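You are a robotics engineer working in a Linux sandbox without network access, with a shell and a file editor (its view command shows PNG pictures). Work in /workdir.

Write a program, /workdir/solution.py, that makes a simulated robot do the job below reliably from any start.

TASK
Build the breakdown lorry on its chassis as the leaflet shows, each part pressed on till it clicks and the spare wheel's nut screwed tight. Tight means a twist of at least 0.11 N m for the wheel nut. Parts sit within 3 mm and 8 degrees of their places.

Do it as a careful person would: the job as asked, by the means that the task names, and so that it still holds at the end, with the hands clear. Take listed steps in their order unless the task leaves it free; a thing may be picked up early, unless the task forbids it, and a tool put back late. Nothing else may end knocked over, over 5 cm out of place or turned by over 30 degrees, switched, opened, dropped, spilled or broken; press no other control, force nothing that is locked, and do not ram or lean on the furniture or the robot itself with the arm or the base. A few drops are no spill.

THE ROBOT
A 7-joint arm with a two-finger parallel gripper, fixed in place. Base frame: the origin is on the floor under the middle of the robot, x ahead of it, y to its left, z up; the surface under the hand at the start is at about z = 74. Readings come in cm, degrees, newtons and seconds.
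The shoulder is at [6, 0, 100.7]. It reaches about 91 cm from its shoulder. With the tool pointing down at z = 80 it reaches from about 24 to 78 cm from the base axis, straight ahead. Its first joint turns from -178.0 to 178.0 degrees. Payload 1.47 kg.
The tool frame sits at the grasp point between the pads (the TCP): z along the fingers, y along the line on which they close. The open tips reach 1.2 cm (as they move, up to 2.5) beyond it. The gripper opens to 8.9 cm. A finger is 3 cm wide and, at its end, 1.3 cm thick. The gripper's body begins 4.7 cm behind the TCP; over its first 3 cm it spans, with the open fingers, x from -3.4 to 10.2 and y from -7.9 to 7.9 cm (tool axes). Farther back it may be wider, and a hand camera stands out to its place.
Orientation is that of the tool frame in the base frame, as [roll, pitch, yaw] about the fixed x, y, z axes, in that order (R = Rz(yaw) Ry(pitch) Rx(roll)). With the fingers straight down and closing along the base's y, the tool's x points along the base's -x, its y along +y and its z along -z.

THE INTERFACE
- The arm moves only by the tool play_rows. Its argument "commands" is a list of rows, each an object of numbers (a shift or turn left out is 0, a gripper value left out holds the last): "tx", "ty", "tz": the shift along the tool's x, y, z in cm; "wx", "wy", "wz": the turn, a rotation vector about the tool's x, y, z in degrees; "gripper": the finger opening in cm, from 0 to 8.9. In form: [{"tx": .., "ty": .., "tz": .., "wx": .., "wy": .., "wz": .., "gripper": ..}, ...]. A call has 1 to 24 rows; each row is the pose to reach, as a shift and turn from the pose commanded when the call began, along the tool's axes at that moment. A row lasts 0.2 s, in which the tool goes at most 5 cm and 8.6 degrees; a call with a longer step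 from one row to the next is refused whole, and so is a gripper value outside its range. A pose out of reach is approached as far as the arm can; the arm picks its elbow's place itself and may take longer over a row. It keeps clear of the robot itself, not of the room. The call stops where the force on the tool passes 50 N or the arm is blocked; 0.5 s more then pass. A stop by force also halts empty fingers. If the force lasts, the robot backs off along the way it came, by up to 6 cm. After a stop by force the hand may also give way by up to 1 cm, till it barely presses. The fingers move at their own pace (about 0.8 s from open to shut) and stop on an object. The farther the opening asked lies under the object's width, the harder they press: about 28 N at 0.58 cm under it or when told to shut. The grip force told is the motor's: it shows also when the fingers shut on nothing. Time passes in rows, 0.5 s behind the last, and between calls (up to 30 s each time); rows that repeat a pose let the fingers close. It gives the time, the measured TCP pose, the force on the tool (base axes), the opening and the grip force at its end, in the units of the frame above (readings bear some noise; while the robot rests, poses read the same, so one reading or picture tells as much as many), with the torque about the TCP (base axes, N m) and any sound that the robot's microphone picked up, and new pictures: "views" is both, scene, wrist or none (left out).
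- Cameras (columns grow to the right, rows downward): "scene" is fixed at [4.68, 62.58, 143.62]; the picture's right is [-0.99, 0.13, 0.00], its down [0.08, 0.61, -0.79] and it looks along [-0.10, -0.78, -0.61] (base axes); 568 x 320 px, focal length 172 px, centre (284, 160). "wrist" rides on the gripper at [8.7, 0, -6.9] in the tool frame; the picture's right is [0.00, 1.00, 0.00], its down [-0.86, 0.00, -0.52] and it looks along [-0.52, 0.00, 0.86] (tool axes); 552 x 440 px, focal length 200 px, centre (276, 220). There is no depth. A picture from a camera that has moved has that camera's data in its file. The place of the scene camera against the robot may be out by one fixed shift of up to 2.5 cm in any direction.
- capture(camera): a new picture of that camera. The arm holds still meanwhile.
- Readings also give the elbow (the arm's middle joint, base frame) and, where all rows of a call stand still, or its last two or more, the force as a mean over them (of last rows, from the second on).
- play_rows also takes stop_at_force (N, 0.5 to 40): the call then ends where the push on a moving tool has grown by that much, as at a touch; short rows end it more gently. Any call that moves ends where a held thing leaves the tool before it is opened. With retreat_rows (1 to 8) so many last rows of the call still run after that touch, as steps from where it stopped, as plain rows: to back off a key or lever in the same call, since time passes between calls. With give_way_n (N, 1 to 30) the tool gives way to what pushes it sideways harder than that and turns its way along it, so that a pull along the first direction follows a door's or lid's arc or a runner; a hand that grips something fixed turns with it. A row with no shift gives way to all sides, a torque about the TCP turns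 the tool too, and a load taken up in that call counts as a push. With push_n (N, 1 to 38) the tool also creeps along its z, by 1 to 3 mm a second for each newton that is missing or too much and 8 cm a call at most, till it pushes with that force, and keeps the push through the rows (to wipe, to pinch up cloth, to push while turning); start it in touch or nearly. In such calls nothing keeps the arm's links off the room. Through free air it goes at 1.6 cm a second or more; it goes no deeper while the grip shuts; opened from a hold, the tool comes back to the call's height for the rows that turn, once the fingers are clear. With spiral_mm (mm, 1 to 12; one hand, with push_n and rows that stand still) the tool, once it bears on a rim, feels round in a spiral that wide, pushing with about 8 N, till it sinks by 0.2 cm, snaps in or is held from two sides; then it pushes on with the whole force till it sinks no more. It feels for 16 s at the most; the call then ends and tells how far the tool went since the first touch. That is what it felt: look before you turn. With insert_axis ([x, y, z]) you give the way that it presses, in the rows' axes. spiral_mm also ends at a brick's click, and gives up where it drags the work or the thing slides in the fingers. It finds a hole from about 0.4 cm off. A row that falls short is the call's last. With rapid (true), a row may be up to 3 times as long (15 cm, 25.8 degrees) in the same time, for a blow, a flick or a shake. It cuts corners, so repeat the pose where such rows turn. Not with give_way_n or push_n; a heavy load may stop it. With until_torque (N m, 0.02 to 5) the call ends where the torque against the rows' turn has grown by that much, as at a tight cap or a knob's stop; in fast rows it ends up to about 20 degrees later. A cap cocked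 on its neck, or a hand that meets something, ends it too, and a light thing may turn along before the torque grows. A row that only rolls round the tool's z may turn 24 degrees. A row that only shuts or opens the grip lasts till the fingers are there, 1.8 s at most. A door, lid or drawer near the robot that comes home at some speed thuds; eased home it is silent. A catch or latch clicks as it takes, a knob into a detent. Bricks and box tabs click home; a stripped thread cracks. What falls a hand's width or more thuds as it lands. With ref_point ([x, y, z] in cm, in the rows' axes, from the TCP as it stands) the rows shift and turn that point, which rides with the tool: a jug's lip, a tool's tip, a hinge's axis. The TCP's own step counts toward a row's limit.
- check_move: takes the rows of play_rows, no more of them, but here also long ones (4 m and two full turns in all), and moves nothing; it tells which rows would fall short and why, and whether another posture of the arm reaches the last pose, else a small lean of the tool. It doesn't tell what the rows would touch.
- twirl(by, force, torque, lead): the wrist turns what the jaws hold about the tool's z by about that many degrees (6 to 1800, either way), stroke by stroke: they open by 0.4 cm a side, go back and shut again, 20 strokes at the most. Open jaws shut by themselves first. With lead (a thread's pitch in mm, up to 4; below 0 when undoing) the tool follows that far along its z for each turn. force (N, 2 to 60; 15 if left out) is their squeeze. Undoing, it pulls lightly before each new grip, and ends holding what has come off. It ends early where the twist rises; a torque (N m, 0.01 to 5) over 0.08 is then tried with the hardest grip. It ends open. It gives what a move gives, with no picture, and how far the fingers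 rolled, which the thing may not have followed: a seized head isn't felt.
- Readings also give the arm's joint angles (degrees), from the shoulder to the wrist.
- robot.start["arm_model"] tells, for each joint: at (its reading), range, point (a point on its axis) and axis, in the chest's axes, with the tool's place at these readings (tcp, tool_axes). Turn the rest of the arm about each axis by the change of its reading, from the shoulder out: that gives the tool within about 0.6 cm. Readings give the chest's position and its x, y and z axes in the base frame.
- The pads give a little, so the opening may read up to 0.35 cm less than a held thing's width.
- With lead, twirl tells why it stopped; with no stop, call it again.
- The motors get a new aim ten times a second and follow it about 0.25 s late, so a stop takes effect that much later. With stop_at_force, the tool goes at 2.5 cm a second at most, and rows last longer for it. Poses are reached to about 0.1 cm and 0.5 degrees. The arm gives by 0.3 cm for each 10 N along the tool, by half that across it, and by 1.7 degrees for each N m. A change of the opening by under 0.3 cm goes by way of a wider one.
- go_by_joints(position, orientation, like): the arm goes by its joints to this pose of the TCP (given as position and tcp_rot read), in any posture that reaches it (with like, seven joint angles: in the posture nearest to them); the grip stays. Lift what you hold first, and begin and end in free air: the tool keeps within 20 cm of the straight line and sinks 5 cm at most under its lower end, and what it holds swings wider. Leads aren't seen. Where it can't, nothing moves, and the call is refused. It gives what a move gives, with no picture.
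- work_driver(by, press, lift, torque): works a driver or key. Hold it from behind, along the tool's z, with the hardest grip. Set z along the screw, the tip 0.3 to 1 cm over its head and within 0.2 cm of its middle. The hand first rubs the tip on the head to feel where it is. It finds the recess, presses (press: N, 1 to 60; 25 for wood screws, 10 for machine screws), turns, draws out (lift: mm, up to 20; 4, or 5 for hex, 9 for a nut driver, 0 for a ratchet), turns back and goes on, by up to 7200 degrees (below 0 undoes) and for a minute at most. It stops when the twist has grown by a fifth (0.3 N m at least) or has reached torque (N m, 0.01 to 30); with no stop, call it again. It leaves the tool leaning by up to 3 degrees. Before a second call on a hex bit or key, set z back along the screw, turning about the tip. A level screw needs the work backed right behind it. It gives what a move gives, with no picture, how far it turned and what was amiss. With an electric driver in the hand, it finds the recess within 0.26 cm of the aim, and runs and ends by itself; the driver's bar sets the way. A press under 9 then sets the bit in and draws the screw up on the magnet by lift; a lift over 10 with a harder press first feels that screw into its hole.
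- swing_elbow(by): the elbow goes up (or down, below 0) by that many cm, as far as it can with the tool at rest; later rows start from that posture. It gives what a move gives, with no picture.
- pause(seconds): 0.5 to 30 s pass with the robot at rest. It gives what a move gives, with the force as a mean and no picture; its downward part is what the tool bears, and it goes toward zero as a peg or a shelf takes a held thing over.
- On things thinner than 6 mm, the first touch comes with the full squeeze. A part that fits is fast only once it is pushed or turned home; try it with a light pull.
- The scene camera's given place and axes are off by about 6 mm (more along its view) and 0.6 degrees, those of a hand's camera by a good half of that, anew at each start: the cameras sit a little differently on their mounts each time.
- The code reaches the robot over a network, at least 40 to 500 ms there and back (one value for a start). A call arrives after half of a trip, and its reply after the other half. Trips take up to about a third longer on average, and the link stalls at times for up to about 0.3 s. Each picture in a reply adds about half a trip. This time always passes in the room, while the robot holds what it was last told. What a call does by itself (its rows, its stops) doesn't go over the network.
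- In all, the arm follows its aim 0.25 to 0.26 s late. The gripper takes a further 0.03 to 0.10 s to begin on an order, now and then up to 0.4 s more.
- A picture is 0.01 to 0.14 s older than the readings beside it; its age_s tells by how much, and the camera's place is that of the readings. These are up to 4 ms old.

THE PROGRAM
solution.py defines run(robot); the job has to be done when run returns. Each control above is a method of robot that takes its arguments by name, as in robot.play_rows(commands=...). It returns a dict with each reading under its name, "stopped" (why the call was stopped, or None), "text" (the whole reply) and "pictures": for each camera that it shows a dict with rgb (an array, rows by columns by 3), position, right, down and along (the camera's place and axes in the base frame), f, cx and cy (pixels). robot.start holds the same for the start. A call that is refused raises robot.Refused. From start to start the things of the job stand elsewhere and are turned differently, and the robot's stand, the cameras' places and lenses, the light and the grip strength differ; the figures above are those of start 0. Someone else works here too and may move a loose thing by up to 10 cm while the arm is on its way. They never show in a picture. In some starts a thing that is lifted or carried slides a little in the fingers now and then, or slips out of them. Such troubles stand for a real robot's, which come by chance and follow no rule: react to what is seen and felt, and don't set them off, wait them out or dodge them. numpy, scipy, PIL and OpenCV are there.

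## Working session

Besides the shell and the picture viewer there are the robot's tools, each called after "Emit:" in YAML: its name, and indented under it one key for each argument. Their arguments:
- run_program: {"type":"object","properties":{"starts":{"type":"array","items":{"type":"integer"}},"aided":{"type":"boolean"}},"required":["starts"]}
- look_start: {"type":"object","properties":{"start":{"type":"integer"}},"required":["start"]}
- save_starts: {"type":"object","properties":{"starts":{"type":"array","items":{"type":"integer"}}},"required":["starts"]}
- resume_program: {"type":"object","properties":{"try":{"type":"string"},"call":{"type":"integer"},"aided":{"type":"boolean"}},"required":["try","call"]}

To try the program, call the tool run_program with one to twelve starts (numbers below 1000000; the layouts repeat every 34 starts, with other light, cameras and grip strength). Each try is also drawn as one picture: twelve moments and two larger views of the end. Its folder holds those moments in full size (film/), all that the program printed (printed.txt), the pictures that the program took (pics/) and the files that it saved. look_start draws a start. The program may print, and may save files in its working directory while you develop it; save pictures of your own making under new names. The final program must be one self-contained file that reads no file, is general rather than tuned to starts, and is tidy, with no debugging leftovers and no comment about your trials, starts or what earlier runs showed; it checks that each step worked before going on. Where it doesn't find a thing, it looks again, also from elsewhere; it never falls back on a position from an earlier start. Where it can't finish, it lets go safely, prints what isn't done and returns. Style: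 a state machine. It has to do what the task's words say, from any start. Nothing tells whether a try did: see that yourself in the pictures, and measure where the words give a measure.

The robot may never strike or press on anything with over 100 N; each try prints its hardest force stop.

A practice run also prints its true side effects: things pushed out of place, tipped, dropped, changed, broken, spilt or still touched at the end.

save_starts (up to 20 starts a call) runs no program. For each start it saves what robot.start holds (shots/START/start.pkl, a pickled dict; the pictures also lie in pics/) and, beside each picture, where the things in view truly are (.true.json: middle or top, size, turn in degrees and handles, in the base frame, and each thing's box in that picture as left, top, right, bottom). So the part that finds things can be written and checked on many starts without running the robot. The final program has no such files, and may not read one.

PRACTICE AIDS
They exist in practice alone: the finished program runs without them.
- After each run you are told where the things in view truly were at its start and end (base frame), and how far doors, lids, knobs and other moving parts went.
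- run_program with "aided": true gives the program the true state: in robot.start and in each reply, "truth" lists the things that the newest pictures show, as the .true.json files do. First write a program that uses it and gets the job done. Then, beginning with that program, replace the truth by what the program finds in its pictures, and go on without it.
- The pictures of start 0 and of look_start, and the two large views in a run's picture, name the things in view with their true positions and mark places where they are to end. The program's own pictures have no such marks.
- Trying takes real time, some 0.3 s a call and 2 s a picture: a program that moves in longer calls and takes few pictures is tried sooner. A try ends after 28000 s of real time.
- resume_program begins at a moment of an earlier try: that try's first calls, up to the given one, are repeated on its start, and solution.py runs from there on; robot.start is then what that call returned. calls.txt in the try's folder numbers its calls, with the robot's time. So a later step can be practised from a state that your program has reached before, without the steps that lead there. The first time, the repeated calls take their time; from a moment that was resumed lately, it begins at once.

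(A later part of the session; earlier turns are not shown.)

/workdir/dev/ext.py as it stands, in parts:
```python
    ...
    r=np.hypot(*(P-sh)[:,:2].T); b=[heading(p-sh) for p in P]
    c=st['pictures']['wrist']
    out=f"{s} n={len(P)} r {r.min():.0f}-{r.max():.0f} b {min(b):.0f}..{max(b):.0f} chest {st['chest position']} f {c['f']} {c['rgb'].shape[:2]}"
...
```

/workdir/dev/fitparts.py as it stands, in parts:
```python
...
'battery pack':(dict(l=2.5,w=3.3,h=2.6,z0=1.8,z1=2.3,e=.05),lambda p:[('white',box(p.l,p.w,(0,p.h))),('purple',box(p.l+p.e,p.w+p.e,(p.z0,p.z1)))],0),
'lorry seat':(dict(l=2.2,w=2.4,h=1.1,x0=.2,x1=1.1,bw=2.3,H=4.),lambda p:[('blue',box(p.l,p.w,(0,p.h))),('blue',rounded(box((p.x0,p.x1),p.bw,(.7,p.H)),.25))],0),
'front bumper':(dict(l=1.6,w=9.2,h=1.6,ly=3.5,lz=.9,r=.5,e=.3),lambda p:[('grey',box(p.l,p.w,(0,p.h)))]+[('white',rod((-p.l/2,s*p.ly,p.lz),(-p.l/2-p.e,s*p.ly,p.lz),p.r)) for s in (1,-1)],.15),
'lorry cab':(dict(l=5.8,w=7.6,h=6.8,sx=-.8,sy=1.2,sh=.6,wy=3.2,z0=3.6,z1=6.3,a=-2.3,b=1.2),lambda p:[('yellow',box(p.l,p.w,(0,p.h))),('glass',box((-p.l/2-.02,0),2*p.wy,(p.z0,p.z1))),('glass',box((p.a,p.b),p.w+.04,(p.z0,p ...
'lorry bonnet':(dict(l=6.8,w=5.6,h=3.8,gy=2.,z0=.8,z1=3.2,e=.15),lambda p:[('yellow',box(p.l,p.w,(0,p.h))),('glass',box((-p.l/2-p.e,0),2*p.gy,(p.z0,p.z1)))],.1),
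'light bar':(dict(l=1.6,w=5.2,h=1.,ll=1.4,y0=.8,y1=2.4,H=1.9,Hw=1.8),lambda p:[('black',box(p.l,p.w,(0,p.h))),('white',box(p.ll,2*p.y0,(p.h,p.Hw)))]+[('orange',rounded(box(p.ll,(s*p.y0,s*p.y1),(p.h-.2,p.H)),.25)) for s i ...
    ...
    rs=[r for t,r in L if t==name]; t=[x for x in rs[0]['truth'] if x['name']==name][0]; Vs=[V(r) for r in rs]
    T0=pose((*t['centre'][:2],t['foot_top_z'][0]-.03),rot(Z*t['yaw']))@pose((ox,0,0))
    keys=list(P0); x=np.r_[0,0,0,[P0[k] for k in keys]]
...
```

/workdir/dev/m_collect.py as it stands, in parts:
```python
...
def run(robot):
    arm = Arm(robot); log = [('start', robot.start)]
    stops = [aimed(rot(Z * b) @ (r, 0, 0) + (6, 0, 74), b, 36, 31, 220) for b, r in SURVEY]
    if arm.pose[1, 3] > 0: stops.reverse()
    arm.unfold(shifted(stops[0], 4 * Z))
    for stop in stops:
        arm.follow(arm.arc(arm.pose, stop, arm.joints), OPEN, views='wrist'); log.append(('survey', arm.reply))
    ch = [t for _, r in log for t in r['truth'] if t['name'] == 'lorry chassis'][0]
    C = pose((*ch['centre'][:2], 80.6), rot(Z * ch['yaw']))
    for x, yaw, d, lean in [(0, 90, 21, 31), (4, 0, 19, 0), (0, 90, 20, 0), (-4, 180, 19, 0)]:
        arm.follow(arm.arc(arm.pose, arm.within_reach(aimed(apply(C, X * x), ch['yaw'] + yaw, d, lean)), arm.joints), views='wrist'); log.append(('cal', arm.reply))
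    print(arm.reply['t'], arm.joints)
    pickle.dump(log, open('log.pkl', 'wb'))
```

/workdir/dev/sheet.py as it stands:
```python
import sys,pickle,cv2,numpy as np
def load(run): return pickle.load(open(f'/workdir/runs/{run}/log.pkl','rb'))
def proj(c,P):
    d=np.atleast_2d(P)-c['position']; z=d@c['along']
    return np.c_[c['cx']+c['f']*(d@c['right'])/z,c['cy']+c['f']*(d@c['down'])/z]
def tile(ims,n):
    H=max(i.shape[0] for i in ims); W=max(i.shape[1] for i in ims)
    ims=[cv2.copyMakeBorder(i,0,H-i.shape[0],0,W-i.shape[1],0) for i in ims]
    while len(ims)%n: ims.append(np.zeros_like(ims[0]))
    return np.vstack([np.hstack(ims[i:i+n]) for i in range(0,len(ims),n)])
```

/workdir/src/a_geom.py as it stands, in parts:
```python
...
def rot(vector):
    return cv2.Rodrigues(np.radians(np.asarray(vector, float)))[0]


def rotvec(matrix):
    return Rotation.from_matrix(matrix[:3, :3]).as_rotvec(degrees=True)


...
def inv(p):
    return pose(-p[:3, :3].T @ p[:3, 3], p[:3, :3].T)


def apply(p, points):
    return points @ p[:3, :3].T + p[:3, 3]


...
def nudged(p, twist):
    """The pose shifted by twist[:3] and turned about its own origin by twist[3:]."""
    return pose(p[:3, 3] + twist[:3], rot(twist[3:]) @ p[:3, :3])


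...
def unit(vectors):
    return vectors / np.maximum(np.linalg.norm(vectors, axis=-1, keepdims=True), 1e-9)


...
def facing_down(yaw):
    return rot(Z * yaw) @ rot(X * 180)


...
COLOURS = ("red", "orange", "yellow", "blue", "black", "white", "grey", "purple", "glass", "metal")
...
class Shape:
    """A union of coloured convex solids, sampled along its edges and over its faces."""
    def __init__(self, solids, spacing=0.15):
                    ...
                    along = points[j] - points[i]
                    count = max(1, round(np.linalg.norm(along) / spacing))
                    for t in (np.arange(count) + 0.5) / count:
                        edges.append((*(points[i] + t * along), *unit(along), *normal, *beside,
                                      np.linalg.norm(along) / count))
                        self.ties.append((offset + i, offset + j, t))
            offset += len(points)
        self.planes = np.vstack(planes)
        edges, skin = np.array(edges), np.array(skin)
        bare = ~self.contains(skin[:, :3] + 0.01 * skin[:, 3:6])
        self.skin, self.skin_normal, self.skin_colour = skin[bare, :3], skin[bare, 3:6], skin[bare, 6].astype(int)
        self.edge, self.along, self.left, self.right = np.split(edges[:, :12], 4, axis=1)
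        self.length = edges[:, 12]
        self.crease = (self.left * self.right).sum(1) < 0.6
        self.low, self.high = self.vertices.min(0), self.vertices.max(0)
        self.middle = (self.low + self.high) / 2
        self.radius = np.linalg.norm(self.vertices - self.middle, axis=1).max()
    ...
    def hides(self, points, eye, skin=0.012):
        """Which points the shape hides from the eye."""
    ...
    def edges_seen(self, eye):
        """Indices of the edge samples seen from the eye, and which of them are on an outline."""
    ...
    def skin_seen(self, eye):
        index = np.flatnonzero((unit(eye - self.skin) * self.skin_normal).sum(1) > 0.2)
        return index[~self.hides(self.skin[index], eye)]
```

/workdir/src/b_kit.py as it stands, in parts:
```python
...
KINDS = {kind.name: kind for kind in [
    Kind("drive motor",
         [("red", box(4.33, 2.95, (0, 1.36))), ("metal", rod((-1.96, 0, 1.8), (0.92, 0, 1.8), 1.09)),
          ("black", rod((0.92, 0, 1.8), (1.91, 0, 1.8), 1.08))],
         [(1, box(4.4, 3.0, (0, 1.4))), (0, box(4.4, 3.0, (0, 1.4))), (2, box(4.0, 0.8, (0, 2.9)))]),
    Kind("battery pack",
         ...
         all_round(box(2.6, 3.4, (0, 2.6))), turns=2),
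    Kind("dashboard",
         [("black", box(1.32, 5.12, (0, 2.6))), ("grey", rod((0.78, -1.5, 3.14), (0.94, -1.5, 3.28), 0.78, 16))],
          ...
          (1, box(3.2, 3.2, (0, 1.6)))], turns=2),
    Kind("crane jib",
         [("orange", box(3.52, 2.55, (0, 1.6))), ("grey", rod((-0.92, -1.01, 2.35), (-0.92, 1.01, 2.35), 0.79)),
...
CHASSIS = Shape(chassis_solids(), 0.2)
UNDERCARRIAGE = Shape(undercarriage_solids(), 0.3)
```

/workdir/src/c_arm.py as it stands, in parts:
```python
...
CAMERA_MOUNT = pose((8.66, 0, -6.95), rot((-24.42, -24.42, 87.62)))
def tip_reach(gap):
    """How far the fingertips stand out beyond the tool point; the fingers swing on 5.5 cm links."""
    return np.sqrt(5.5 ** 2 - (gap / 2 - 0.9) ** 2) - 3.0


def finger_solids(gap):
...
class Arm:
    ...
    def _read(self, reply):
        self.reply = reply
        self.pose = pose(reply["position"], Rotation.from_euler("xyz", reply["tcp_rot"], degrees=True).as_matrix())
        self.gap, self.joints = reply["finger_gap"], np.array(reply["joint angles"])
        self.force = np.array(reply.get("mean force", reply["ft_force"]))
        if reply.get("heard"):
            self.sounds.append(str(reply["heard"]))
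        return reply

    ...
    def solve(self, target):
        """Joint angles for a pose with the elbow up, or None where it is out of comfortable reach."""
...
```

View /workdir/dev/v.png

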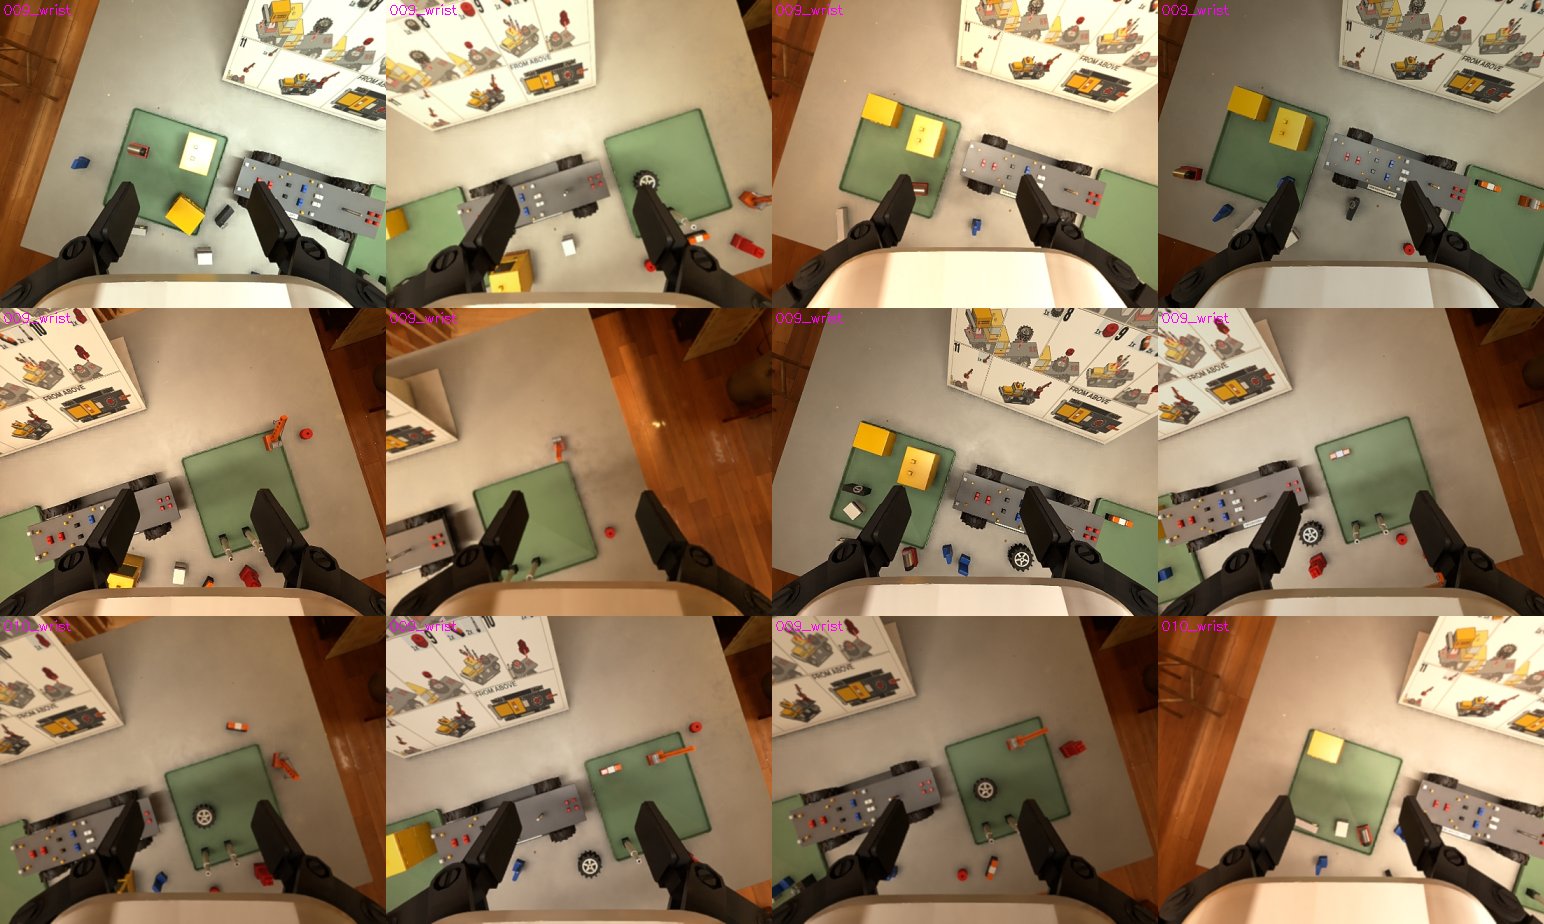

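```bash
cd /workdir; cat > src/d_sight.py <<'E'


# ---------------------------------------------------- fitting shapes to pictures

class Camera:
    """The wrist camera; its mount on the hand is refined by calibration."""

    def __init__(self):
        self.mount = CAMERA_MOUNT

    def aimed(self, point, yaw, distance, lean=0, row=-0.25):
        """The tool pose that shows a point from that distance; row is its slope below the optical axis."""
        turn = facing_down(yaw) @ rot(Y * lean)
        return pose(point - turn @ apply(self.mount, distance * unit(np.array([0, row, 1]))), turn)


class View:
    """One wrist picture."""

    def __init__(self, camera, picture, tool, gap):
        self.camera, self.tool, self.gap, self.rgb = camera, tool, gap, picture["rgb"]
        self.f, self.centre = picture["f"], np.array([picture["cx"], picture["cy"]]) - 0.5
        self.log = np.log(cv2.GaussianBlur(self.rgb.astype(np.float32), (0, 0), 0.6) + 25)
        self.fingers = Shape(finger_solids(gap), 9)
        self.frame = np.zeros(self.rgb.shape[:2], np.uint8)
        self.frame[3:int(0.8 * len(self.frame)), 3:-3] = 1
        self.free = self.frame.copy()
        for _, corners in finger_solids(gap):
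            cv2.fillConvexPoly(self.free, cv2.convexHull(self.project(apply(tool, corners)).round().astype(np.int32)), 0)
        self.free = cv2.erode(self.free, np.ones((7, 7), np.uint8))

    @property
    def pose(self):
        return self.tool @ self.camera.mount

    @property
    def eye(self):
        return self.pose[:3, 3]

    def project(self, points):
        local = apply(inv(self.pose), points)
        return local[..., :2] / np.maximum(local[..., 2:], 0.5) * self.f + self.centre

    def on_plane(self, pixels, height):
        rays = np.c_[(pixels - self.centre) / self.f, np.ones(len(pixels))] @ self.pose[:3, :3].T
        return self.eye + rays * (height - self.eye[2]) / np.minimum(rays[:, 2:], -0.05)

    @staticmethod
    def pick(image, pixels):
        """The image's values at the nearest pixels."""
        column = np.clip(pixels[..., 0] + 0.5, 0, image.shape[1] - 1).astype(int)
        return image[np.clip(pixels[..., 1] + 0.5, 0, image.shape[0] - 1).astype(int), column]

    def shows(self, points, others=()):
        """Which points are in the picture and hidden neither by the hand nor by the other (shape, pose) pairs."""
        pixels, local = self.project(points), apply(inv(self.tool), points)
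        shown = self.pick(self.free, pixels) > 0
        between_pads = ~shown & (self.pick(self.frame, pixels) > 0) & (local[:, 2] < tip_reach(self.gap) + 1)
        shown[between_pads] = ~self.fingers.hides(local[between_pads], self.camera.mount[:3, 3], -0.03)
        for shape, at in others:
            sight, centre = points[shown] - self.eye, apply(at, shape.middle) - self.eye
            near = np.flatnonzero(shown)[np.linalg.norm(np.cross(unit(sight), centre), axis=1) < shape.radius]
            shown[near] = ~shape.hides(apply(inv(at), points[near]), apply(inv(at), self.eye))
        return shown

    def contrast(self, pixels, normals, reach):
        """The change of colour across short edges, at half-pixel steps up to reach on either side."""
        steps = np.arange(-reach - 1, reach + 1.01, 0.5)[None, :, None, None]
        sideways = np.array([-1, 0, 1])[None, None, :, None] * (normals[:, ::-1] * (1, -1))[:, None, None]
        grid = (pixels[:, None, None] + steps * normals[:, None, None] + sideways).astype(np.float32)
        flat = grid.reshape(len(pixels), -1, 2)
        colours = cv2.remap(self.log, flat[..., 0], flat[..., 1], cv2.INTER_CUBIC, borderMode=cv2.BORDER_REPLICATE)
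        colours = colours.reshape(*grid.shape[:3], 3).mean(2)
        return np.linalg.norm(colours[:, 2:] - colours[:, :-2], axis=2)


class Edges:
    """The edges of a shape that a view should show, each with the nearest edge found in the picture."""

    def __init__(self, view, shape, at, reach, others=()):
        index, outline = shape.edges_seen(apply(inv(at), view.eye))
        shown = view.shows(apply(at, shape.edge[index]), others)
        index, outline = index[shown], outline[shown]
        self.points = apply(at, shape.edge[index])
        pixels = view.project(self.points)
        along = view.project(self.points + 0.01 * shape.along[index] @ at[:3, :3].T) - pixels
        normals = unit(along)[:, ::-1] * (1, -1)
        self.size = np.minimum(np.linalg.norm(along, axis=1) * 100 * shape.length[index], 3) * np.where(outline, 1, 0.4)
        local = apply(inv(view.pose), self.points)
        slope = np.c_[normals, -(normals * local[:, :2]).sum(1) / local[:, 2]] * view.f / local[:, 2:]
        self.slope = slope @ view.pose[:3, :3].T
        self.offset = self.strength = np.zeros(len(index))
        if len(index):
            self._search(view.contrast(pixels, normals, reach), reach)

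    def _search(self, contrast, reach):
        steps = np.arange(-reach, reach + 0.01, 0.5)
        before, here, after = contrast[:, :-2], contrast[:, 1:-1], contrast[:, 2:]
        merit = ((here >= before) & (here > after)) * np.sqrt(here) * np.exp(-(steps / reach) ** 2)
        best = np.arange(len(merit)), merit.argmax(1)
        bend = np.minimum(before[best] - 2 * here[best] + after[best], -1e-6)
        self.offset = steps[best[1]] + np.clip(0.25 * (before[best] - after[best]) / bend, -0.5, 0.5)
        self.strength = np.where(merit[best] > 0, here[best], 0)

    def weights(self, scale):
        return self.size * np.clip(self.strength / 0.15 - 0.2, 0, 1) / (1 + (self.offset / scale) ** 2)

    def jacobian(self, origin):
        """Pixels moved per cm of shift and per degree of turn about the origin."""
        return np.c_[self.slope, np.radians(np.cross(self.points - origin, self.slope))]

    def support(self):
        """The length of edge that the picture confirms."""
        return (self.size * np.clip(self.strength / 0.08 - 0.3, 0, 1) * np.exp(-(self.offset / 1.1) ** 2)).sum()


def stiffness(spread, axes=np.eye(3)):
    """A prior on a twist, from its standard deviations along and about the given axes."""
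    frame = np.kron(np.eye(2), axes)
    return frame @ np.diag(np.array(spread, float) ** -2) @ frame.T


def twist_from(anchor, at):
    return np.r_[at[:3, 3] - anchor[:3, 3], rotvec(at @ inv(anchor))]


def fit(views, shape, start, prior, others=(), reaches=(5, 4, 3, 2, 1.5, 1.5)):
    """The pose near start at which the shape's edges lie on those of the pictures, and the share confirmed."""
    at = start
    for reach in reaches:
        seen = [Edges(view, shape, at, reach, others) for view in views]
        normal, pull = prior.copy(), -prior @ twist_from(start, at)
        for edges in seen:
            jacobian = edges.jacobian(at[:3, 3])
            weighted = jacobian.T * edges.weights(reach / 3)
            normal, pull = normal + weighted @ jacobian, pull + weighted @ edges.offset
        at = nudged(at, np.linalg.solve(normal, pull))
    return at, sum(edges.support() for edges in seen) / (sum(edges.size.sum() for edges in seen) + 10)


def calibrate(views, chassis, others=()):
    """Fits the chassis and the camera's mount together. Returns the chassis' pose and the share confirmed."""
    camera, start, first_mount = views[0].camera, chassis, views[0].camera.mount
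    prior = np.diag(np.array([9, 9, DECK_SPREAD, 0.05, 0.05, 9, 0.5, 0.5, 0.5, 0.5, 0.5, 0.5]) ** -2)
    for reach in (10, 8, 6, 5, 4, 3, 3, 2, 2, 1.5, 1.5):
        seen = [Edges(view, CHASSIS, chassis, reach, others) for view in views]
        normal, pull = prior.copy(), -prior @ np.r_[twist_from(start, chassis), twist_from(first_mount, camera.mount)]
        for view, edges in zip(views, seen):
            by_mount = -edges.jacobian(view.eye) @ np.kron(np.eye(2), view.tool[:3, :3])
            jacobian = np.c_[edges.jacobian(chassis[:3, 3]), by_mount]
            weighted = jacobian.T * edges.weights(reach / 3)
            normal, pull = normal + weighted @ jacobian, pull + weighted @ edges.offset
        step = np.linalg.solve(normal, pull)
        chassis, camera.mount = nudged(chassis, step[:6]), nudged(camera.mount, step[6:])
    return chassis, sum(edges.support() for edges in seen) / (sum(edges.size.sum() for edges in seen) + 10)
DECK_SPREAD=1
E
cat > dev/lib.py <<'E'
import sys,glob,pickle,time,os
sys.path.insert(0,'/workdir/dev')
from sheet import tile
for _f in sorted(glob.glob('/workdir/src/[a-y]_*.py')): exec(compile(open(_f).read(),_f,'exec'))
np.set_printoptions(precision=2,suppress=True,linewidth=190)
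TN={'lorry seat':'seat','lorry cab':'cab','front bumper':'bumper','lorry bonnet':'bonnet'}
OX={'dashboard':-.36,'bumper':.15,'bonnet':.07,'crane jib':-1.3}
def toolof(r): return pose(r['position'],Rotation.from_euler('xyz',r['tcp_rot'],degrees=True).as_matrix())
def mkview(cam,r): return View(cam,r['pictures']['wrist'],toolof(r),r['finger_gap'])
def truepose(t):
    n=TN.get(t['name'],t['name']); R=rot(Z*t['yaw'])
    if n=='lorry chassis': return pose((*t['centre'][:2],80.6),R)
    return pose(np.array([*t['centre'][:2],t['foot_top_z'][0]])+R@(X*OX.get(n,0)),R)
def truths(L):
    T={}
    for _,r in L:
        for t in r.get('truth',[]): T[(t['name'],tuple(np.round(t['centre'])))]=t
    return list(T.values())
def datasets():
    for f in sorted(glob.glob('/workdir/runs/00[89]_*/log.pkl'),key=lambda f:int(f.split('start')[1].split('/')[0])):
        yield int(f.split('start')[1].split('/')[0]),pickle.load(open(f,'rb'))
def overlay(v,things,S=2,box=None,gamma=.8):
    x0,y0,x1,y1=box or (0,0,552,440)
    im=cv2.warpAffine(v.rgb[:,:,::-1],np.array([[S,0,-x0*S],[0,S,-y0*S]],float),(int((x1-x0)*S),int((y1-y0)*S)),flags=cv2.INTER_CUBIC)
    im=(255*(im/255.)**gamma).astype(np.uint8)
    for sh,at in things:
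        i,o=sh.edges_seen(apply(inv(at),v.eye)); P=apply(at,sh.edge[i]); ok=v.shows(P)
        for p,k in zip((v.project(P)[ok]-(x0,y0))*S,o[ok]): cv2.circle(im,(int(p[0]*16),int(p[1]*16)),11,(255,255,0) if k else (0,255,0),-1,cv2.LINE_AA,4)
    return im
def zoom(v,things,size=240,pad=10):
    sh,at=things[0]; uv=v.project(apply(at,sh.vertices)); c=(uv.min(0)+uv.max(0))/2; h=(uv.max(0)-uv.min(0)).max()/2+pad
    return cv2.resize(overlay(v,things,size/2/h,(*(c-h),*(c+h))),(size,size))
E
cat > dev/t_cal.py <<'E'
from lib import *
M={}
for s,L in datasets():
    cam=Camera(); V=[mkview(cam,r) for t,r in L if t=='cal']; T=truths(L); ch=truepose([t for t in T if t['name']=='lorry chassis'][0])
    t0=time.time(); c,sup=calibrate(V,nudged(ch,np.array([.5,-.4,0,0,0,1.5])))
    print(s,twist_from(ch,c),twist_from(CAMERA_MOUNT,cam.mount),'%.2f %.1fs'%(sup,time.time()-t0),np.array([np.linalg.norm(fit([v],CHASSIS,c,stiffness((1,1,.001,.01,.01,3)),reaches=(2,1.5,1.5))[0][:2,3]-c[:2,3]) for v in V]))
    M[s]=cam.mount,c
pickle.dump(M,open('/workdir/dev/mounts.pkl','wb'))
E
python dev/t_cal.py
```

```text
Traceback (most recent call last):
  File "/workdir/dev/t_cal.py", line 4, in <module>
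    cam=Camera(); V=[mkview(cam,r) for t,r in L if t=='cal']; T=truths(L); ch=truepose([t for t in T if t['name']=='lorry chassis'][0])
                     ~~~~~~^^^^^^^
  File "/workdir/dev/lib.py", line 9, in mkview
    def mkview(cam,r): return View(cam,r['pictures']['wrist'],toolof(r),r['finger_gap'])
                              ~~~~^^^^^^^^^^^^^^^^^^^^^^^^^^^^^^^^^^^^^^^^^^^^^^^^^^^^^^
  File "/workdir/src/d_sight.py", line 24, in __init__
    self.fingers = Shape(finger_solids(gap), 9)
                   ~~~~~^^^^^^^^^^^^^^^^^^^^^^^
  File "/workdir/src/a_geom.py", line 141, in __init__
    bare = ~self.contains(skin[:, :3] + 0.01 * skin[:, 3:6])
                          ~~~~^^^^^^^
IndexError: too many indices for array: array is 1-dimensional, but 2 were indexed
```

```bash
cd /workdir; sed -i 's/edges, skin = np.array(edges), np.array(skin)/edges, skin = np.array(edges), np.reshape(skin, (-1, 7))/' src/a_geom.py; python dev/t_cal.py
```

```text
0 [ 0.   -0.02 -0.03  0.04 -0.   -0.01] [-0.22  0.03  0.22  0.15  0.47  0.24] 0.84 0.7s [0.02 0.01 0.02 0.01]
6 [ 0.02 -0.31 -0.07  0.01  0.02  4.42] [-0.28 -0.42  0.73  0.08 -0.14 -4.12] 0.48 0.7s [0.   0.02 0.02 0.02]
9 [ 0.46 -0.5  -0.06  0.02 -0.01 -0.19] [-0.21  0.03 -0.27 -0.47  0.29 -0.01] 0.52 0.7s [0.01 0.01 0.01 0.01]
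12 [ 0.   -0.04 -0.04  0.04  0.01 -0.26] [-0.05 -0.08 -0.59 -0.14 -0.16  0.05] 0.80 0.9s [0.   0.01 0.   0.  ]
13 [ 0.01 -0.04 -0.07  0.03  0.01 -0.37] [ 0.24  0.23 -0.26  0.39  0.13  0.4 ] 0.84 0.9s [0.01 0.02 0.01 0.01]
14 [ 0.28 -0.29 -0.09 -0.04 -0.03 -0.06] [-0.27  0.12  0.53 -0.08  0.47 -0.04] 0.66 0.9s [0.   0.04 0.   0.01]
16 [ 0.09 -0.05 -0.15  0.06 -0.01  0.57] [ 0.05 -0.16  0.35  0.27  0.07 -0.44] 0.62 1.1s [0.02 0.12 0.01 0.02]
17 [ 0.27 -0.28 -0.11 -0.03 -0.02 -0.01] [-0.35  0.28  0.24  0.27  0.66 -0.22] 0.65 0.9s [0.01 0.02 0.   0.01]
19 [ 0.31 -0.25 -0.11  0.03 -0.    0.61] [ 0.32 -0.04  0.63  0.06 -0.63 -0.42] 0.59 0.9s [0.02 0.03 0.   0.05]
22 [ 0.33 -0.05 -0.56  0.03  0.01  3.43] [ 0.12 -0.43  0.87  0.77 -0.09 -3.23] 0.46 0.8s [0.05 0.04 0.01 0.05]
25 [ 0.02 -0.47  0.31  0.1   0.01  1.06] [-0.32 -0.42  0.17 -1.07  0.35 -1.07] 0.42 0.8s [0.03 0.04 0.01 0.04]
27 [ 0.02 -0.32  0.1   0.02  0.01  0.92] [-0.15 -0.18 -0.05 -0.53  0.32 -0.87] 0.46 0.8s [0.02 0.   0.01 0.01]
28 [ 0.03 -0.07 -0.05 -0.07 -0.01  5.64] [ 0.07 -0.17 -0.03  1.49 -0.03 -5.51] 0.54 0.8s [0.01 0.03 0.07 0.03]
```

```bash
cd /workdir; python - <<'E'
import re
s=open('src/d_sight.py').read()
s=s.replace('''        self.offset = self.strength = np.zeros(len(index))
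        if len(index):
            self._search(view.contrast(pixels, normals, reach), reach)

    def _search(self, contrast, reach):
        steps = np.arange(-reach, reach + 0.01, 0.5)
''','''        self.steps = np.arange(-reach, reach + 0.01, 0.5)
        self.contrast = view.contrast(pixels, normals, reach) if len(index) else np.zeros((0, len(self.steps) + 2))
        self._search(self.contrast, self.steps, reach)

    def _search(self, contrast, steps, reach):
''')
s=s.replace('''    def support(self):''','''    def merit(self, origin, twists):
        """For each twist of the shape, how much contrast its edges would lie on."""
        gain = self.size[:, None] * self.contrast / (self.contrast + 0.15)
        gain[:, [0, -1]] = gain.mean(1, keepdims=True)
        step = np.clip(np.rint(2 * (self.jacobian(origin) @ twists.T - self.steps[0])) + 1, 0, gain.shape[1] - 1)
        return np.take_along_axis(gain, step.astype(int), 1).sum(0)

    def support(self):''')
i=s.index('def fit(')
s=s[:i]+'''def twist_grid(spans, count=9):
    return np.array(list(itertools.product(*[np.linspace(-span, span, count if span else 1) for span in spans])))


def snap_to(views, shape, at, twists, others=(), reach=12):
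    """The best of many twists of a pose."""
    merit = sum(Edges(view, shape, at, reach, others).merit(at[:3, 3], twists) for view in views)
    return nudged(at, twists[merit.argmax()])


def confirmed(seen):
    return sum(edges.support() for edges in seen) / (sum(edges.size.sum() for edges in seen) + 10)


def fit(views, shape, start, prior, others=(), reaches=(4, 3, 2, 1.5, 1.5)):
    """The pose near start at which the shape's edges lie on those of the pictures, and the share confirmed."""
    at = start
    for reach in reaches:
        seen = [Edges(view, shape, at, reach, others) for view in views]
        normal, pull = prior.copy(), -prior @ twist_from(start, at)
        for edges in seen:
            jacobian = edges.jacobian(at[:3, 3])
            weighted = jacobian.T * edges.weights(reach / 3)
            normal, pull = normal + weighted @ jacobian, pull + weighted @ edges.offset
        at = nudged(at, np.linalg.solve(normal, pull))
    return at, confirmed(seen)


def calibrate(views, chassis, others=()):
    """Fits the chassis and the camera's mount together. Returns the chassis' pose and the share confirmed."""
    camera, start, first_mount = views[0].camera, chassis, views[0].camera.mount
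    alone = []
    for view in views:
        at = snap_to([view], CHASSIS, chassis, twist_grid((1.2, 1.2, 0.9, 0, 0, 2.4)), others, 18)
        at = snap_to([view], CHASSIS, at, twist_grid((0.4, 0.4, 0.4, 0, 0, 0.8), 7), others, 8)
        alone.append(fit([view], CHASSIS, at, stiffness((1, 1, 1, 0.1, 0.1, 1)), others)[0])
    prior = stiffness((9, 9, DECK_SPREAD, 0.01, 0.01, 9, 0.3, 0.3, 0.3, 0.1, 0.1, 0.1))
    for reach in (2, 3, 2, 2, 1.5, 1.5):
        seen = [Edges(view, CHASSIS, at, reach, others) for view, at in zip(views, alone)]
        normal, pull = prior.copy(), -prior @ np.r_[twist_from(start, chassis), twist_from(first_mount, camera.mount)]
        for view, edges, at in zip(views, seen, alone):
            by_chassis = edges.jacobian(chassis[:3, 3])
            jacobian = np.c_[by_chassis, -edges.jacobian(view.eye) @ np.kron(np.eye(2), view.tool[:3, :3])]
            weighted = jacobian.T * edges.weights(reach / 3)
            normal += weighted @ jacobian
            pull += weighted @ (edges.offset + by_chassis @ twist_from(chassis, at))
        step = np.linalg.solve(normal, pull)
        chassis, camera.mount = nudged(chassis, step[:6]), nudged(camera.mount, step[6:])
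        alone = [chassis] * len(views)
    return chassis, confirmed(seen)
DECK_SPREAD=1
'''
s=s.replace('''    frame = np.kron(np.eye(2), axes)
''','''    frame = np.kron(np.eye(len(spread) // 3), axes)
''')
s=s.replace('''"""A prior on a twist,''','''"""A prior on twists,''')
open('src/d_sight.py','w').write(s)
E
python dev/t_cal.py
```

```text
0 [-0.   -0.02 -0.03  0.    0.    0.11] [-0.17 -0.01  0.24  0.11  0.32  0.11] 0.84 3.6s [0.02 0.01 0.02 0.01]
6 [-0.01 -0.03 -0.01 -0.    0.    0.09] [-0.33  0.23  0.79 -0.1   0.03  0.15] 0.74 6.0s [0.   0.01 0.02 0.01]
9 [-0.02 -0.02 -0.06  0.    0.   -0.04] [-0.12  0.15 -0.3  -0.03  0.09 -0.09] 0.84 5.5s [0.02 0.   0.   0.01]
12 [-0.   -0.04 -0.03  0.    0.   -0.24] [-0.06 -0.08 -0.6  -0.14 -0.13  0.03] 0.80 4.3s [0.01 0.01 0.   0.  ]
13 [ 0.01 -0.03 -0.06 -0.    0.   -0.14] [ 0.26  0.16 -0.27  0.32  0.11  0.14] 0.85 2.4s [0.   0.01 0.01 0.01]
14 [ 0.   -0.03  0.03  0.   -0.   -0.05] [-0.41 -0.19  0.42 -0.13  0.13 -0.08] 0.86 3.3s [0.01 0.02 0.02 0.02]
16 [ 0.   -0.04 -0.05  0.    0.   -0.11] [-0.   -0.27  0.25 -0.08  0.14  0.12] 0.72 1.7s [0.   0.02 0.03 0.02]
17 [-0.02  0.01 -0.02  0.    0.    0.02] [-0.48 -0.02  0.19  0.22  0.22 -0.27] 0.87 5.3s [0.01 0.   0.   0.  ]
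19 [ 0.01 -0.02 -0.04  0.01 -0.    0.  ] [-0.17 -0.35  0.46 -0.23  0.02  0.12] 0.81 4.1s [0.01 0.01 0.02 0.01]
22 [ 0.02 -0.02 -0.07 -0.    0.   -0.08] [ 0.08 -0.34  0.36  0.18  0.03  0.09] 0.72 3.5s [0.01 0.01 0.02 0.01]
25 [ 0.   -0.01  0.09  0.01  0.    0.22] [-0.34  0.01  0.73 -0.06  0.33 -0.42] 0.72 4.4s [0.05 0.01 0.01 0.03]
27 [ 0.01  0.01  0.   -0.    0.   -0.12] [-0.13  0.14  0.36  0.02  0.2  -0.  ] 0.71 3.0s [0.   0.01 0.02 0.02]
28 [ 0.02 -0.01 -0.07  0.    0.   -0.16] [ 0.11  0.34 -0.12  0.03  0.    0.06] 0.73 4.9s [0.   0.02 0.03 0.03]
```

```bash
cd /workdir; sed -i 's/^DECK_SPREAD=1$//; s/DECK_SPREAD/0.02/' src/d_sight.py; export OPENBLAS_NUM_THREADS=1; python dev/t_cal.py | cut -c1-120 | head -4; cat > dev/t_col.py <<'E'
from lib import *
M=pickle.load(open('/workdir/dev/mounts.pkl','rb')); out={}; rows=[]
for s,L in datasets():
    cam=Camera(); cam.mount,ch=M[s]; V=[mkview(cam,r) for t,r in L if t!='start']; T=truths(L)
    parts=[(KINDS[TN.get(t['name'],t['name'])],truepose(t)) for t in T if TN.get(t['name'],t['name']) in KINDS and not t['tilt']]
    allp=[(k.shape,p) for k,p in parts]+[(CHASSIS,ch),(UNDERCARRIAGE,ch)]
    trays=[t for t in T if 'tray' in t['name']]
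    g=np.mgrid[-48:48:1.,-24:12:1.].reshape(2,-1).T; G=apply(ch,np.c_[g,0*g[:,0]-6.6])
    ont=np.zeros(len(G),bool); near=ont.copy()
    for t in trays:
        l=np.abs((G-t['centre'])@rot(Z*t['yaw'])); ont|=(l[:,:2]<11).all(1); near|=(l[:,:2]<14).all(1)
    fits=[]
    for k,p in parts:
        oth=[o for o in allp if o[1] is not p]; vs=[v for v in V if v.shows(p[None,:3,3]).all()]
        q,sup=fit(vs,k.shape,p,stiffness((1,1,.003,.01,.01,.01 if k.round else 5)),oth,(2,1.5,1.5)); fits.append((k.name,q))
        rows.append((s,k.name,len(vs),sup,*twist_from(p,q)[[0,1,5]]))
    for iv,v in enumerate(V):
        ok=v.shows(G,allp); px=v.pick(v.rgb,v.project(G))
        if (ok&~near).sum()<100: continue
        rec=dict(table=px[ok&~near],tray=px[ok&ont])
        for (k,p),(_,q) in zip(parts+[(None,ch)],fits+[(0,ch)]):
            sh=k.shape if k else CHASSIS; i=sh.skin_seen(apply(inv(q),v.eye)); P=apply(q,sh.skin[i]); ok=v.shows(P,[o for o in allp if o[1] is not p])
            for c in set(sh.skin_colour[i]):
                rec[(k.name if k else 'chassis',COLOURS[c])]=v.pick(v.rgb,v.project(P))[ok&(sh.skin_colour[i]==c)]
        out[s,iv]=rec
    M[s]=cam.mount,ch,fits
pickle.dump(out,open('/workdir/dev/col.pkl','wb')); pickle.dump(M,open('/workdir/dev/fits.pkl','wb'))
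for n in KINDS:
    R=np.array([r[2:] for r in rows if r[1]==n]); print(n.ljust(14),'views',R[:,0].min(),'support',np.percentile(R[:,1],[0,50,100]),'err',np.abs(R[:,2:]).max(0),R[:,2:].std(0))
for s in M: print(s,[np.median(r['table'],0).astype(int).tolist() for (ss,iv),r in out.items() if ss==s][::2])
E
python dev/t_col.py
```

```text
0 [-0.   -0.02 -0.02  0.    0.    0.11] [-0.17 -0.01  0.24  0.11  0.33  0.11] 0.84 7.2s [0.02 0.01 0.02 0.01]
6 [-0.01 -0.03 -0.01 -0.    0.    0.09] [-0.33  0.23  0.79 -0.09  0.03  0.15] 0.74 10.9s [0.   0.01 0.02 0.01]
9 [-0.02 -0.02 -0.05  0.    0.   -0.04] [-0.12  0.15 -0.31 -0.02  0.09 -0.09] 0.84 2.9s [0.02 0.   0.   0.01]
12 [-0.   -0.04 -0.02  0.    0.   -0.24] [-0.07 -0.08 -0.62 -0.14 -0.12  0.04] 0.80 9.0s [0.01 0.01 0.   0.  ]
drive motor    views 3.0 support [0.58 0.72 0.86] err [0.09 0.06 0.77] [0.05 0.03 0.32]
battery pack   views 3.0 support [0.65 0.78 0.88] err [0.09 0.05 0.94] [0.05 0.03 0.35]
dashboard      views 1.0 support [0.49 0.73 0.86] err [0.07 0.12 1.64] [0.03 0.06 0.58]
seat           views 1.0 support [0.6  0.75 0.89] err [0.08 0.08 3.69] [0.04 0.04 1.24]
cab            views 4.0 support [0.56 0.73 0.85] err [0.07 0.06 0.78] [0.05 0.03 0.24]
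bumper         views 3.0 support [0.7  0.76 0.87] err [0.11 0.12 0.52] [0.04 0.05 0.29]
bonnet         views 3.0 support [0.5  0.69 0.77] err [0.12 0.09 0.7 ] [0.04 0.03 0.29]
spare wheel    views 3.0 support [0.51 0.61 0.76] err [0.04 0.04 0.  ] [0.02 0.02 0.  ]
wheel nut      views 2.0 support [0.43 0.57 0.74] err [0.09 0.13 0.  ] [0.05 0.05 0.  ]
light bar      views 3.0 support [0.57 0.73 0.84] err [0.08 0.07 1.63] [0.04 0.04 0.73]
exhaust stack  views 3.0 support [0.58 0.66 0.81] err [0.08 0.07 5.09] [0.03 0.02 1.66]
crane post     views 2.0 support [0.54 0.65 0.84] err [0.07 0.05 2.29] [0.03 0.02 0.88]
crane jib      views 4.0 support [0.53 0.65 0.83] err [0.09 0.11 1.33] [0.04 0.06 0.54]
0 [[210, 210, 184], [217, 219, 193], [205, 205, 180], [204, 204, 179], [180, 173, 149], [185, 184, 161], [211, 209, 182]]
6 [[198, 176, 139], [196, 178, 144], [213, 195, 157], [212, 196, 160], [181, 161, 126], [217, 199, 161], [203, 186, 150]]
9 [[217, 200, 162], [244, 224, 182], [212, 194, 156], [179, 158, 124], [209, 188, 150], [182, 165, 132]]
12 [[184, 157, 124], [218, 193, 156], [202, 176, 142], [230, 204, 166], [213, 181, 145], [207, 180, 144], [216, 189, 152]]
13 [[104, 94, 75], [150, 142, 119], [143, 136, 115], [150, 144, 122], [131, 122, 104], [140, 132, 112], [139, 131, 110]]
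14 [[205, 165, 127], [190, 159, 128], [184, 152, 118], [190, 160, 127], [170, 139, 107], [192, 160, 126], [177, 148, 118]]
16 [[236, 204, 163], [217, 184, 146], [206, 176, 138], [195, 160, 122], [226, 189, 148], [202, 171, 135]]
17 [[158, 138, 113], [184, 166, 140], [175, 156, 129], [167, 150, 126], [155, 137, 114], [180, 162, 137], [161, 144, 121]]
19 [[210, 188, 161], [190, 173, 149], [197, 176, 148], [175, 158, 134], [174, 149, 122], [205, 181, 152], [191, 170, 143]]
22 [[172, 140, 109], [159, 136, 111], [165, 139, 110], [152, 129, 104], [145, 121, 93], [137, 115, 92], [168, 142, 115]]
25 [[147, 126, 104], [160, 141, 121], [156, 136, 113], [163, 142, 122], [146, 123, 100], [172, 150, 129], [170, 149, 126]]
27 [[154, 123, 93], [165, 142, 116], [158, 134, 109], [168, 143, 116], [149, 125, 99], [144, 121, 97], [151, 128, 103]]
28 [[253, 221, 182], [253, 224, 185], [255, 237, 194], [253, 220, 180], [245, 204, 161], [228, 195, 158], [243, 208, 170]]
```

```bash
cd /workdir; cat > dev/t_colplot.py <<'E'
from lib import *
D=pickle.load(open('/workdir/dev/col.pkl','rb')); C={}
for key,r in D.items():
    w=np.median(r['table'],0)
    for k,px in r.items():
        if len(px): C.setdefault(k if isinstance(k,str) else (k[1] if k[0]!='chassis' else 'deck' if k[1]=='grey' else 'x')+(' '+k[0][:6] if k[1] in('metal','white') and k[0]!='chassis' else ''),[]).append(px/w)
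ims=[]
for k,v in C.items():
    if k=='x': continue
    p=np.vstack(v); s=p.max(1)+.08; a=(p[:,0]-p[:,1])/s; b=((p[:,0]+p[:,1])/2-p[:,2])/s; l=p.max(1)
    h1=np.histogram2d(-b,a,bins=140,range=[[-1,1],[-1,1]])[0]; h2=np.histogram2d(-l,np.hypot(a,b),bins=(140,70),range=[[-1.6,0],[0,1]])[0]
    im=np.hstack([np.sqrt(h1/h1.max()),np.ones((140,1))*.3,np.sqrt(h2/h2.max())]); im[70,:140]+=.15; im[:,70]+=.15; im[52,141:]+=.15; im[0]=1; im[:,0]=1
    im=cv2.resize(cv2.applyColorMap((np.clip(im,0,1)*255).astype(np.uint8),cv2.COLORMAP_INFERNO),None,fx=1.5,fy=1.5); cv2.putText(im,k,(4,16),0,.5,(255,255,255),1); ims.append(im)
    print(k.ljust(14),len(p),'a',np.percentile(a,[10,50,90]),'b',np.percentile(b,[10,50,90]),'l',np.percentile(l,[10,50,90]))
cv2.imwrite('/workdir/dev/v.png',tile(ims,4))
E
python dev/t_colplot.py
```

```text
table          102667 a [-0.04 -0.    0.04] b [-0.05 -0.    0.07] l [0.82 1.01 1.23]
tray           74457 a [-0.21 -0.17 -0.14] b [0.03 0.07 0.12] l [0.7  0.84 0.95]
black          43072 a [-0.13  0.04  0.18] b [-0.01  0.14  0.34] l [0.09 0.27 0.6 ]
white spare    2387 a [-0.09 -0.06  0.  ] b [-0.18 -0.1  -0.01] l [0.89 1.36 1.73]
glass          8972 a [0.12 0.24 0.4 ] b [0.36 0.48 0.64] l [0.22 0.36 0.65]
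grey           12972 a [-0.05  0.02  0.13] b [-0.02  0.1   0.25] l [0.47 0.68 0.91]
red            25481 a [0.22 0.59 0.74] b [0.15 0.37 0.45] l [0.39 0.66 1.01]
orange         17726 a [0.26 0.47 0.57] b [0.25 0.49 0.59] l [0.45 0.78 1.2 ]
white light    1913 a [-0.1  -0.03  0.12] b [-0.15 -0.05  0.15] l [0.72 1.37 1.76]
deck           148429 a [-0.04 -0.02  0.03] b [-0.1  -0.07  0.01] l [0.55 0.75 0.95]
metal spare    6337 a [-0.08 -0.02  0.09] b [-0.15 -0.03  0.23] l [0.37 1.   1.51]
yellow         129486 a [-0.03  0.19  0.28] b [0.39 0.64 0.78] l [0.48 0.92 1.43]
metal drive    5560 a [-0.04  0.17  0.33] b [-0.07  0.25  0.4 ] l [0.5  0.72 1.25]
metal bumper   18221 a [-0.06  0.01  0.07] b [-0.08  0.01  0.17] l [0.41 1.03 1.33]
white bumper   933 a [-0.06  0.02  0.09] b [0.03 0.15 0.31] l [0.5  0.87 1.23]
blue           10309 a [-0.21 -0.12 -0.03] b [-0.56 -0.39 -0.1 ] l [0.28 0.51 1.02]
white batter   13412 a [-0.1  -0.01  0.09] b [-0.15  0.01  0.18] l [0.51 1.05 1.61]
purple         1811 a [0.   0.11 0.27] b [-0.05  0.07  0.24] l [0.29 0.51 0.84]
```

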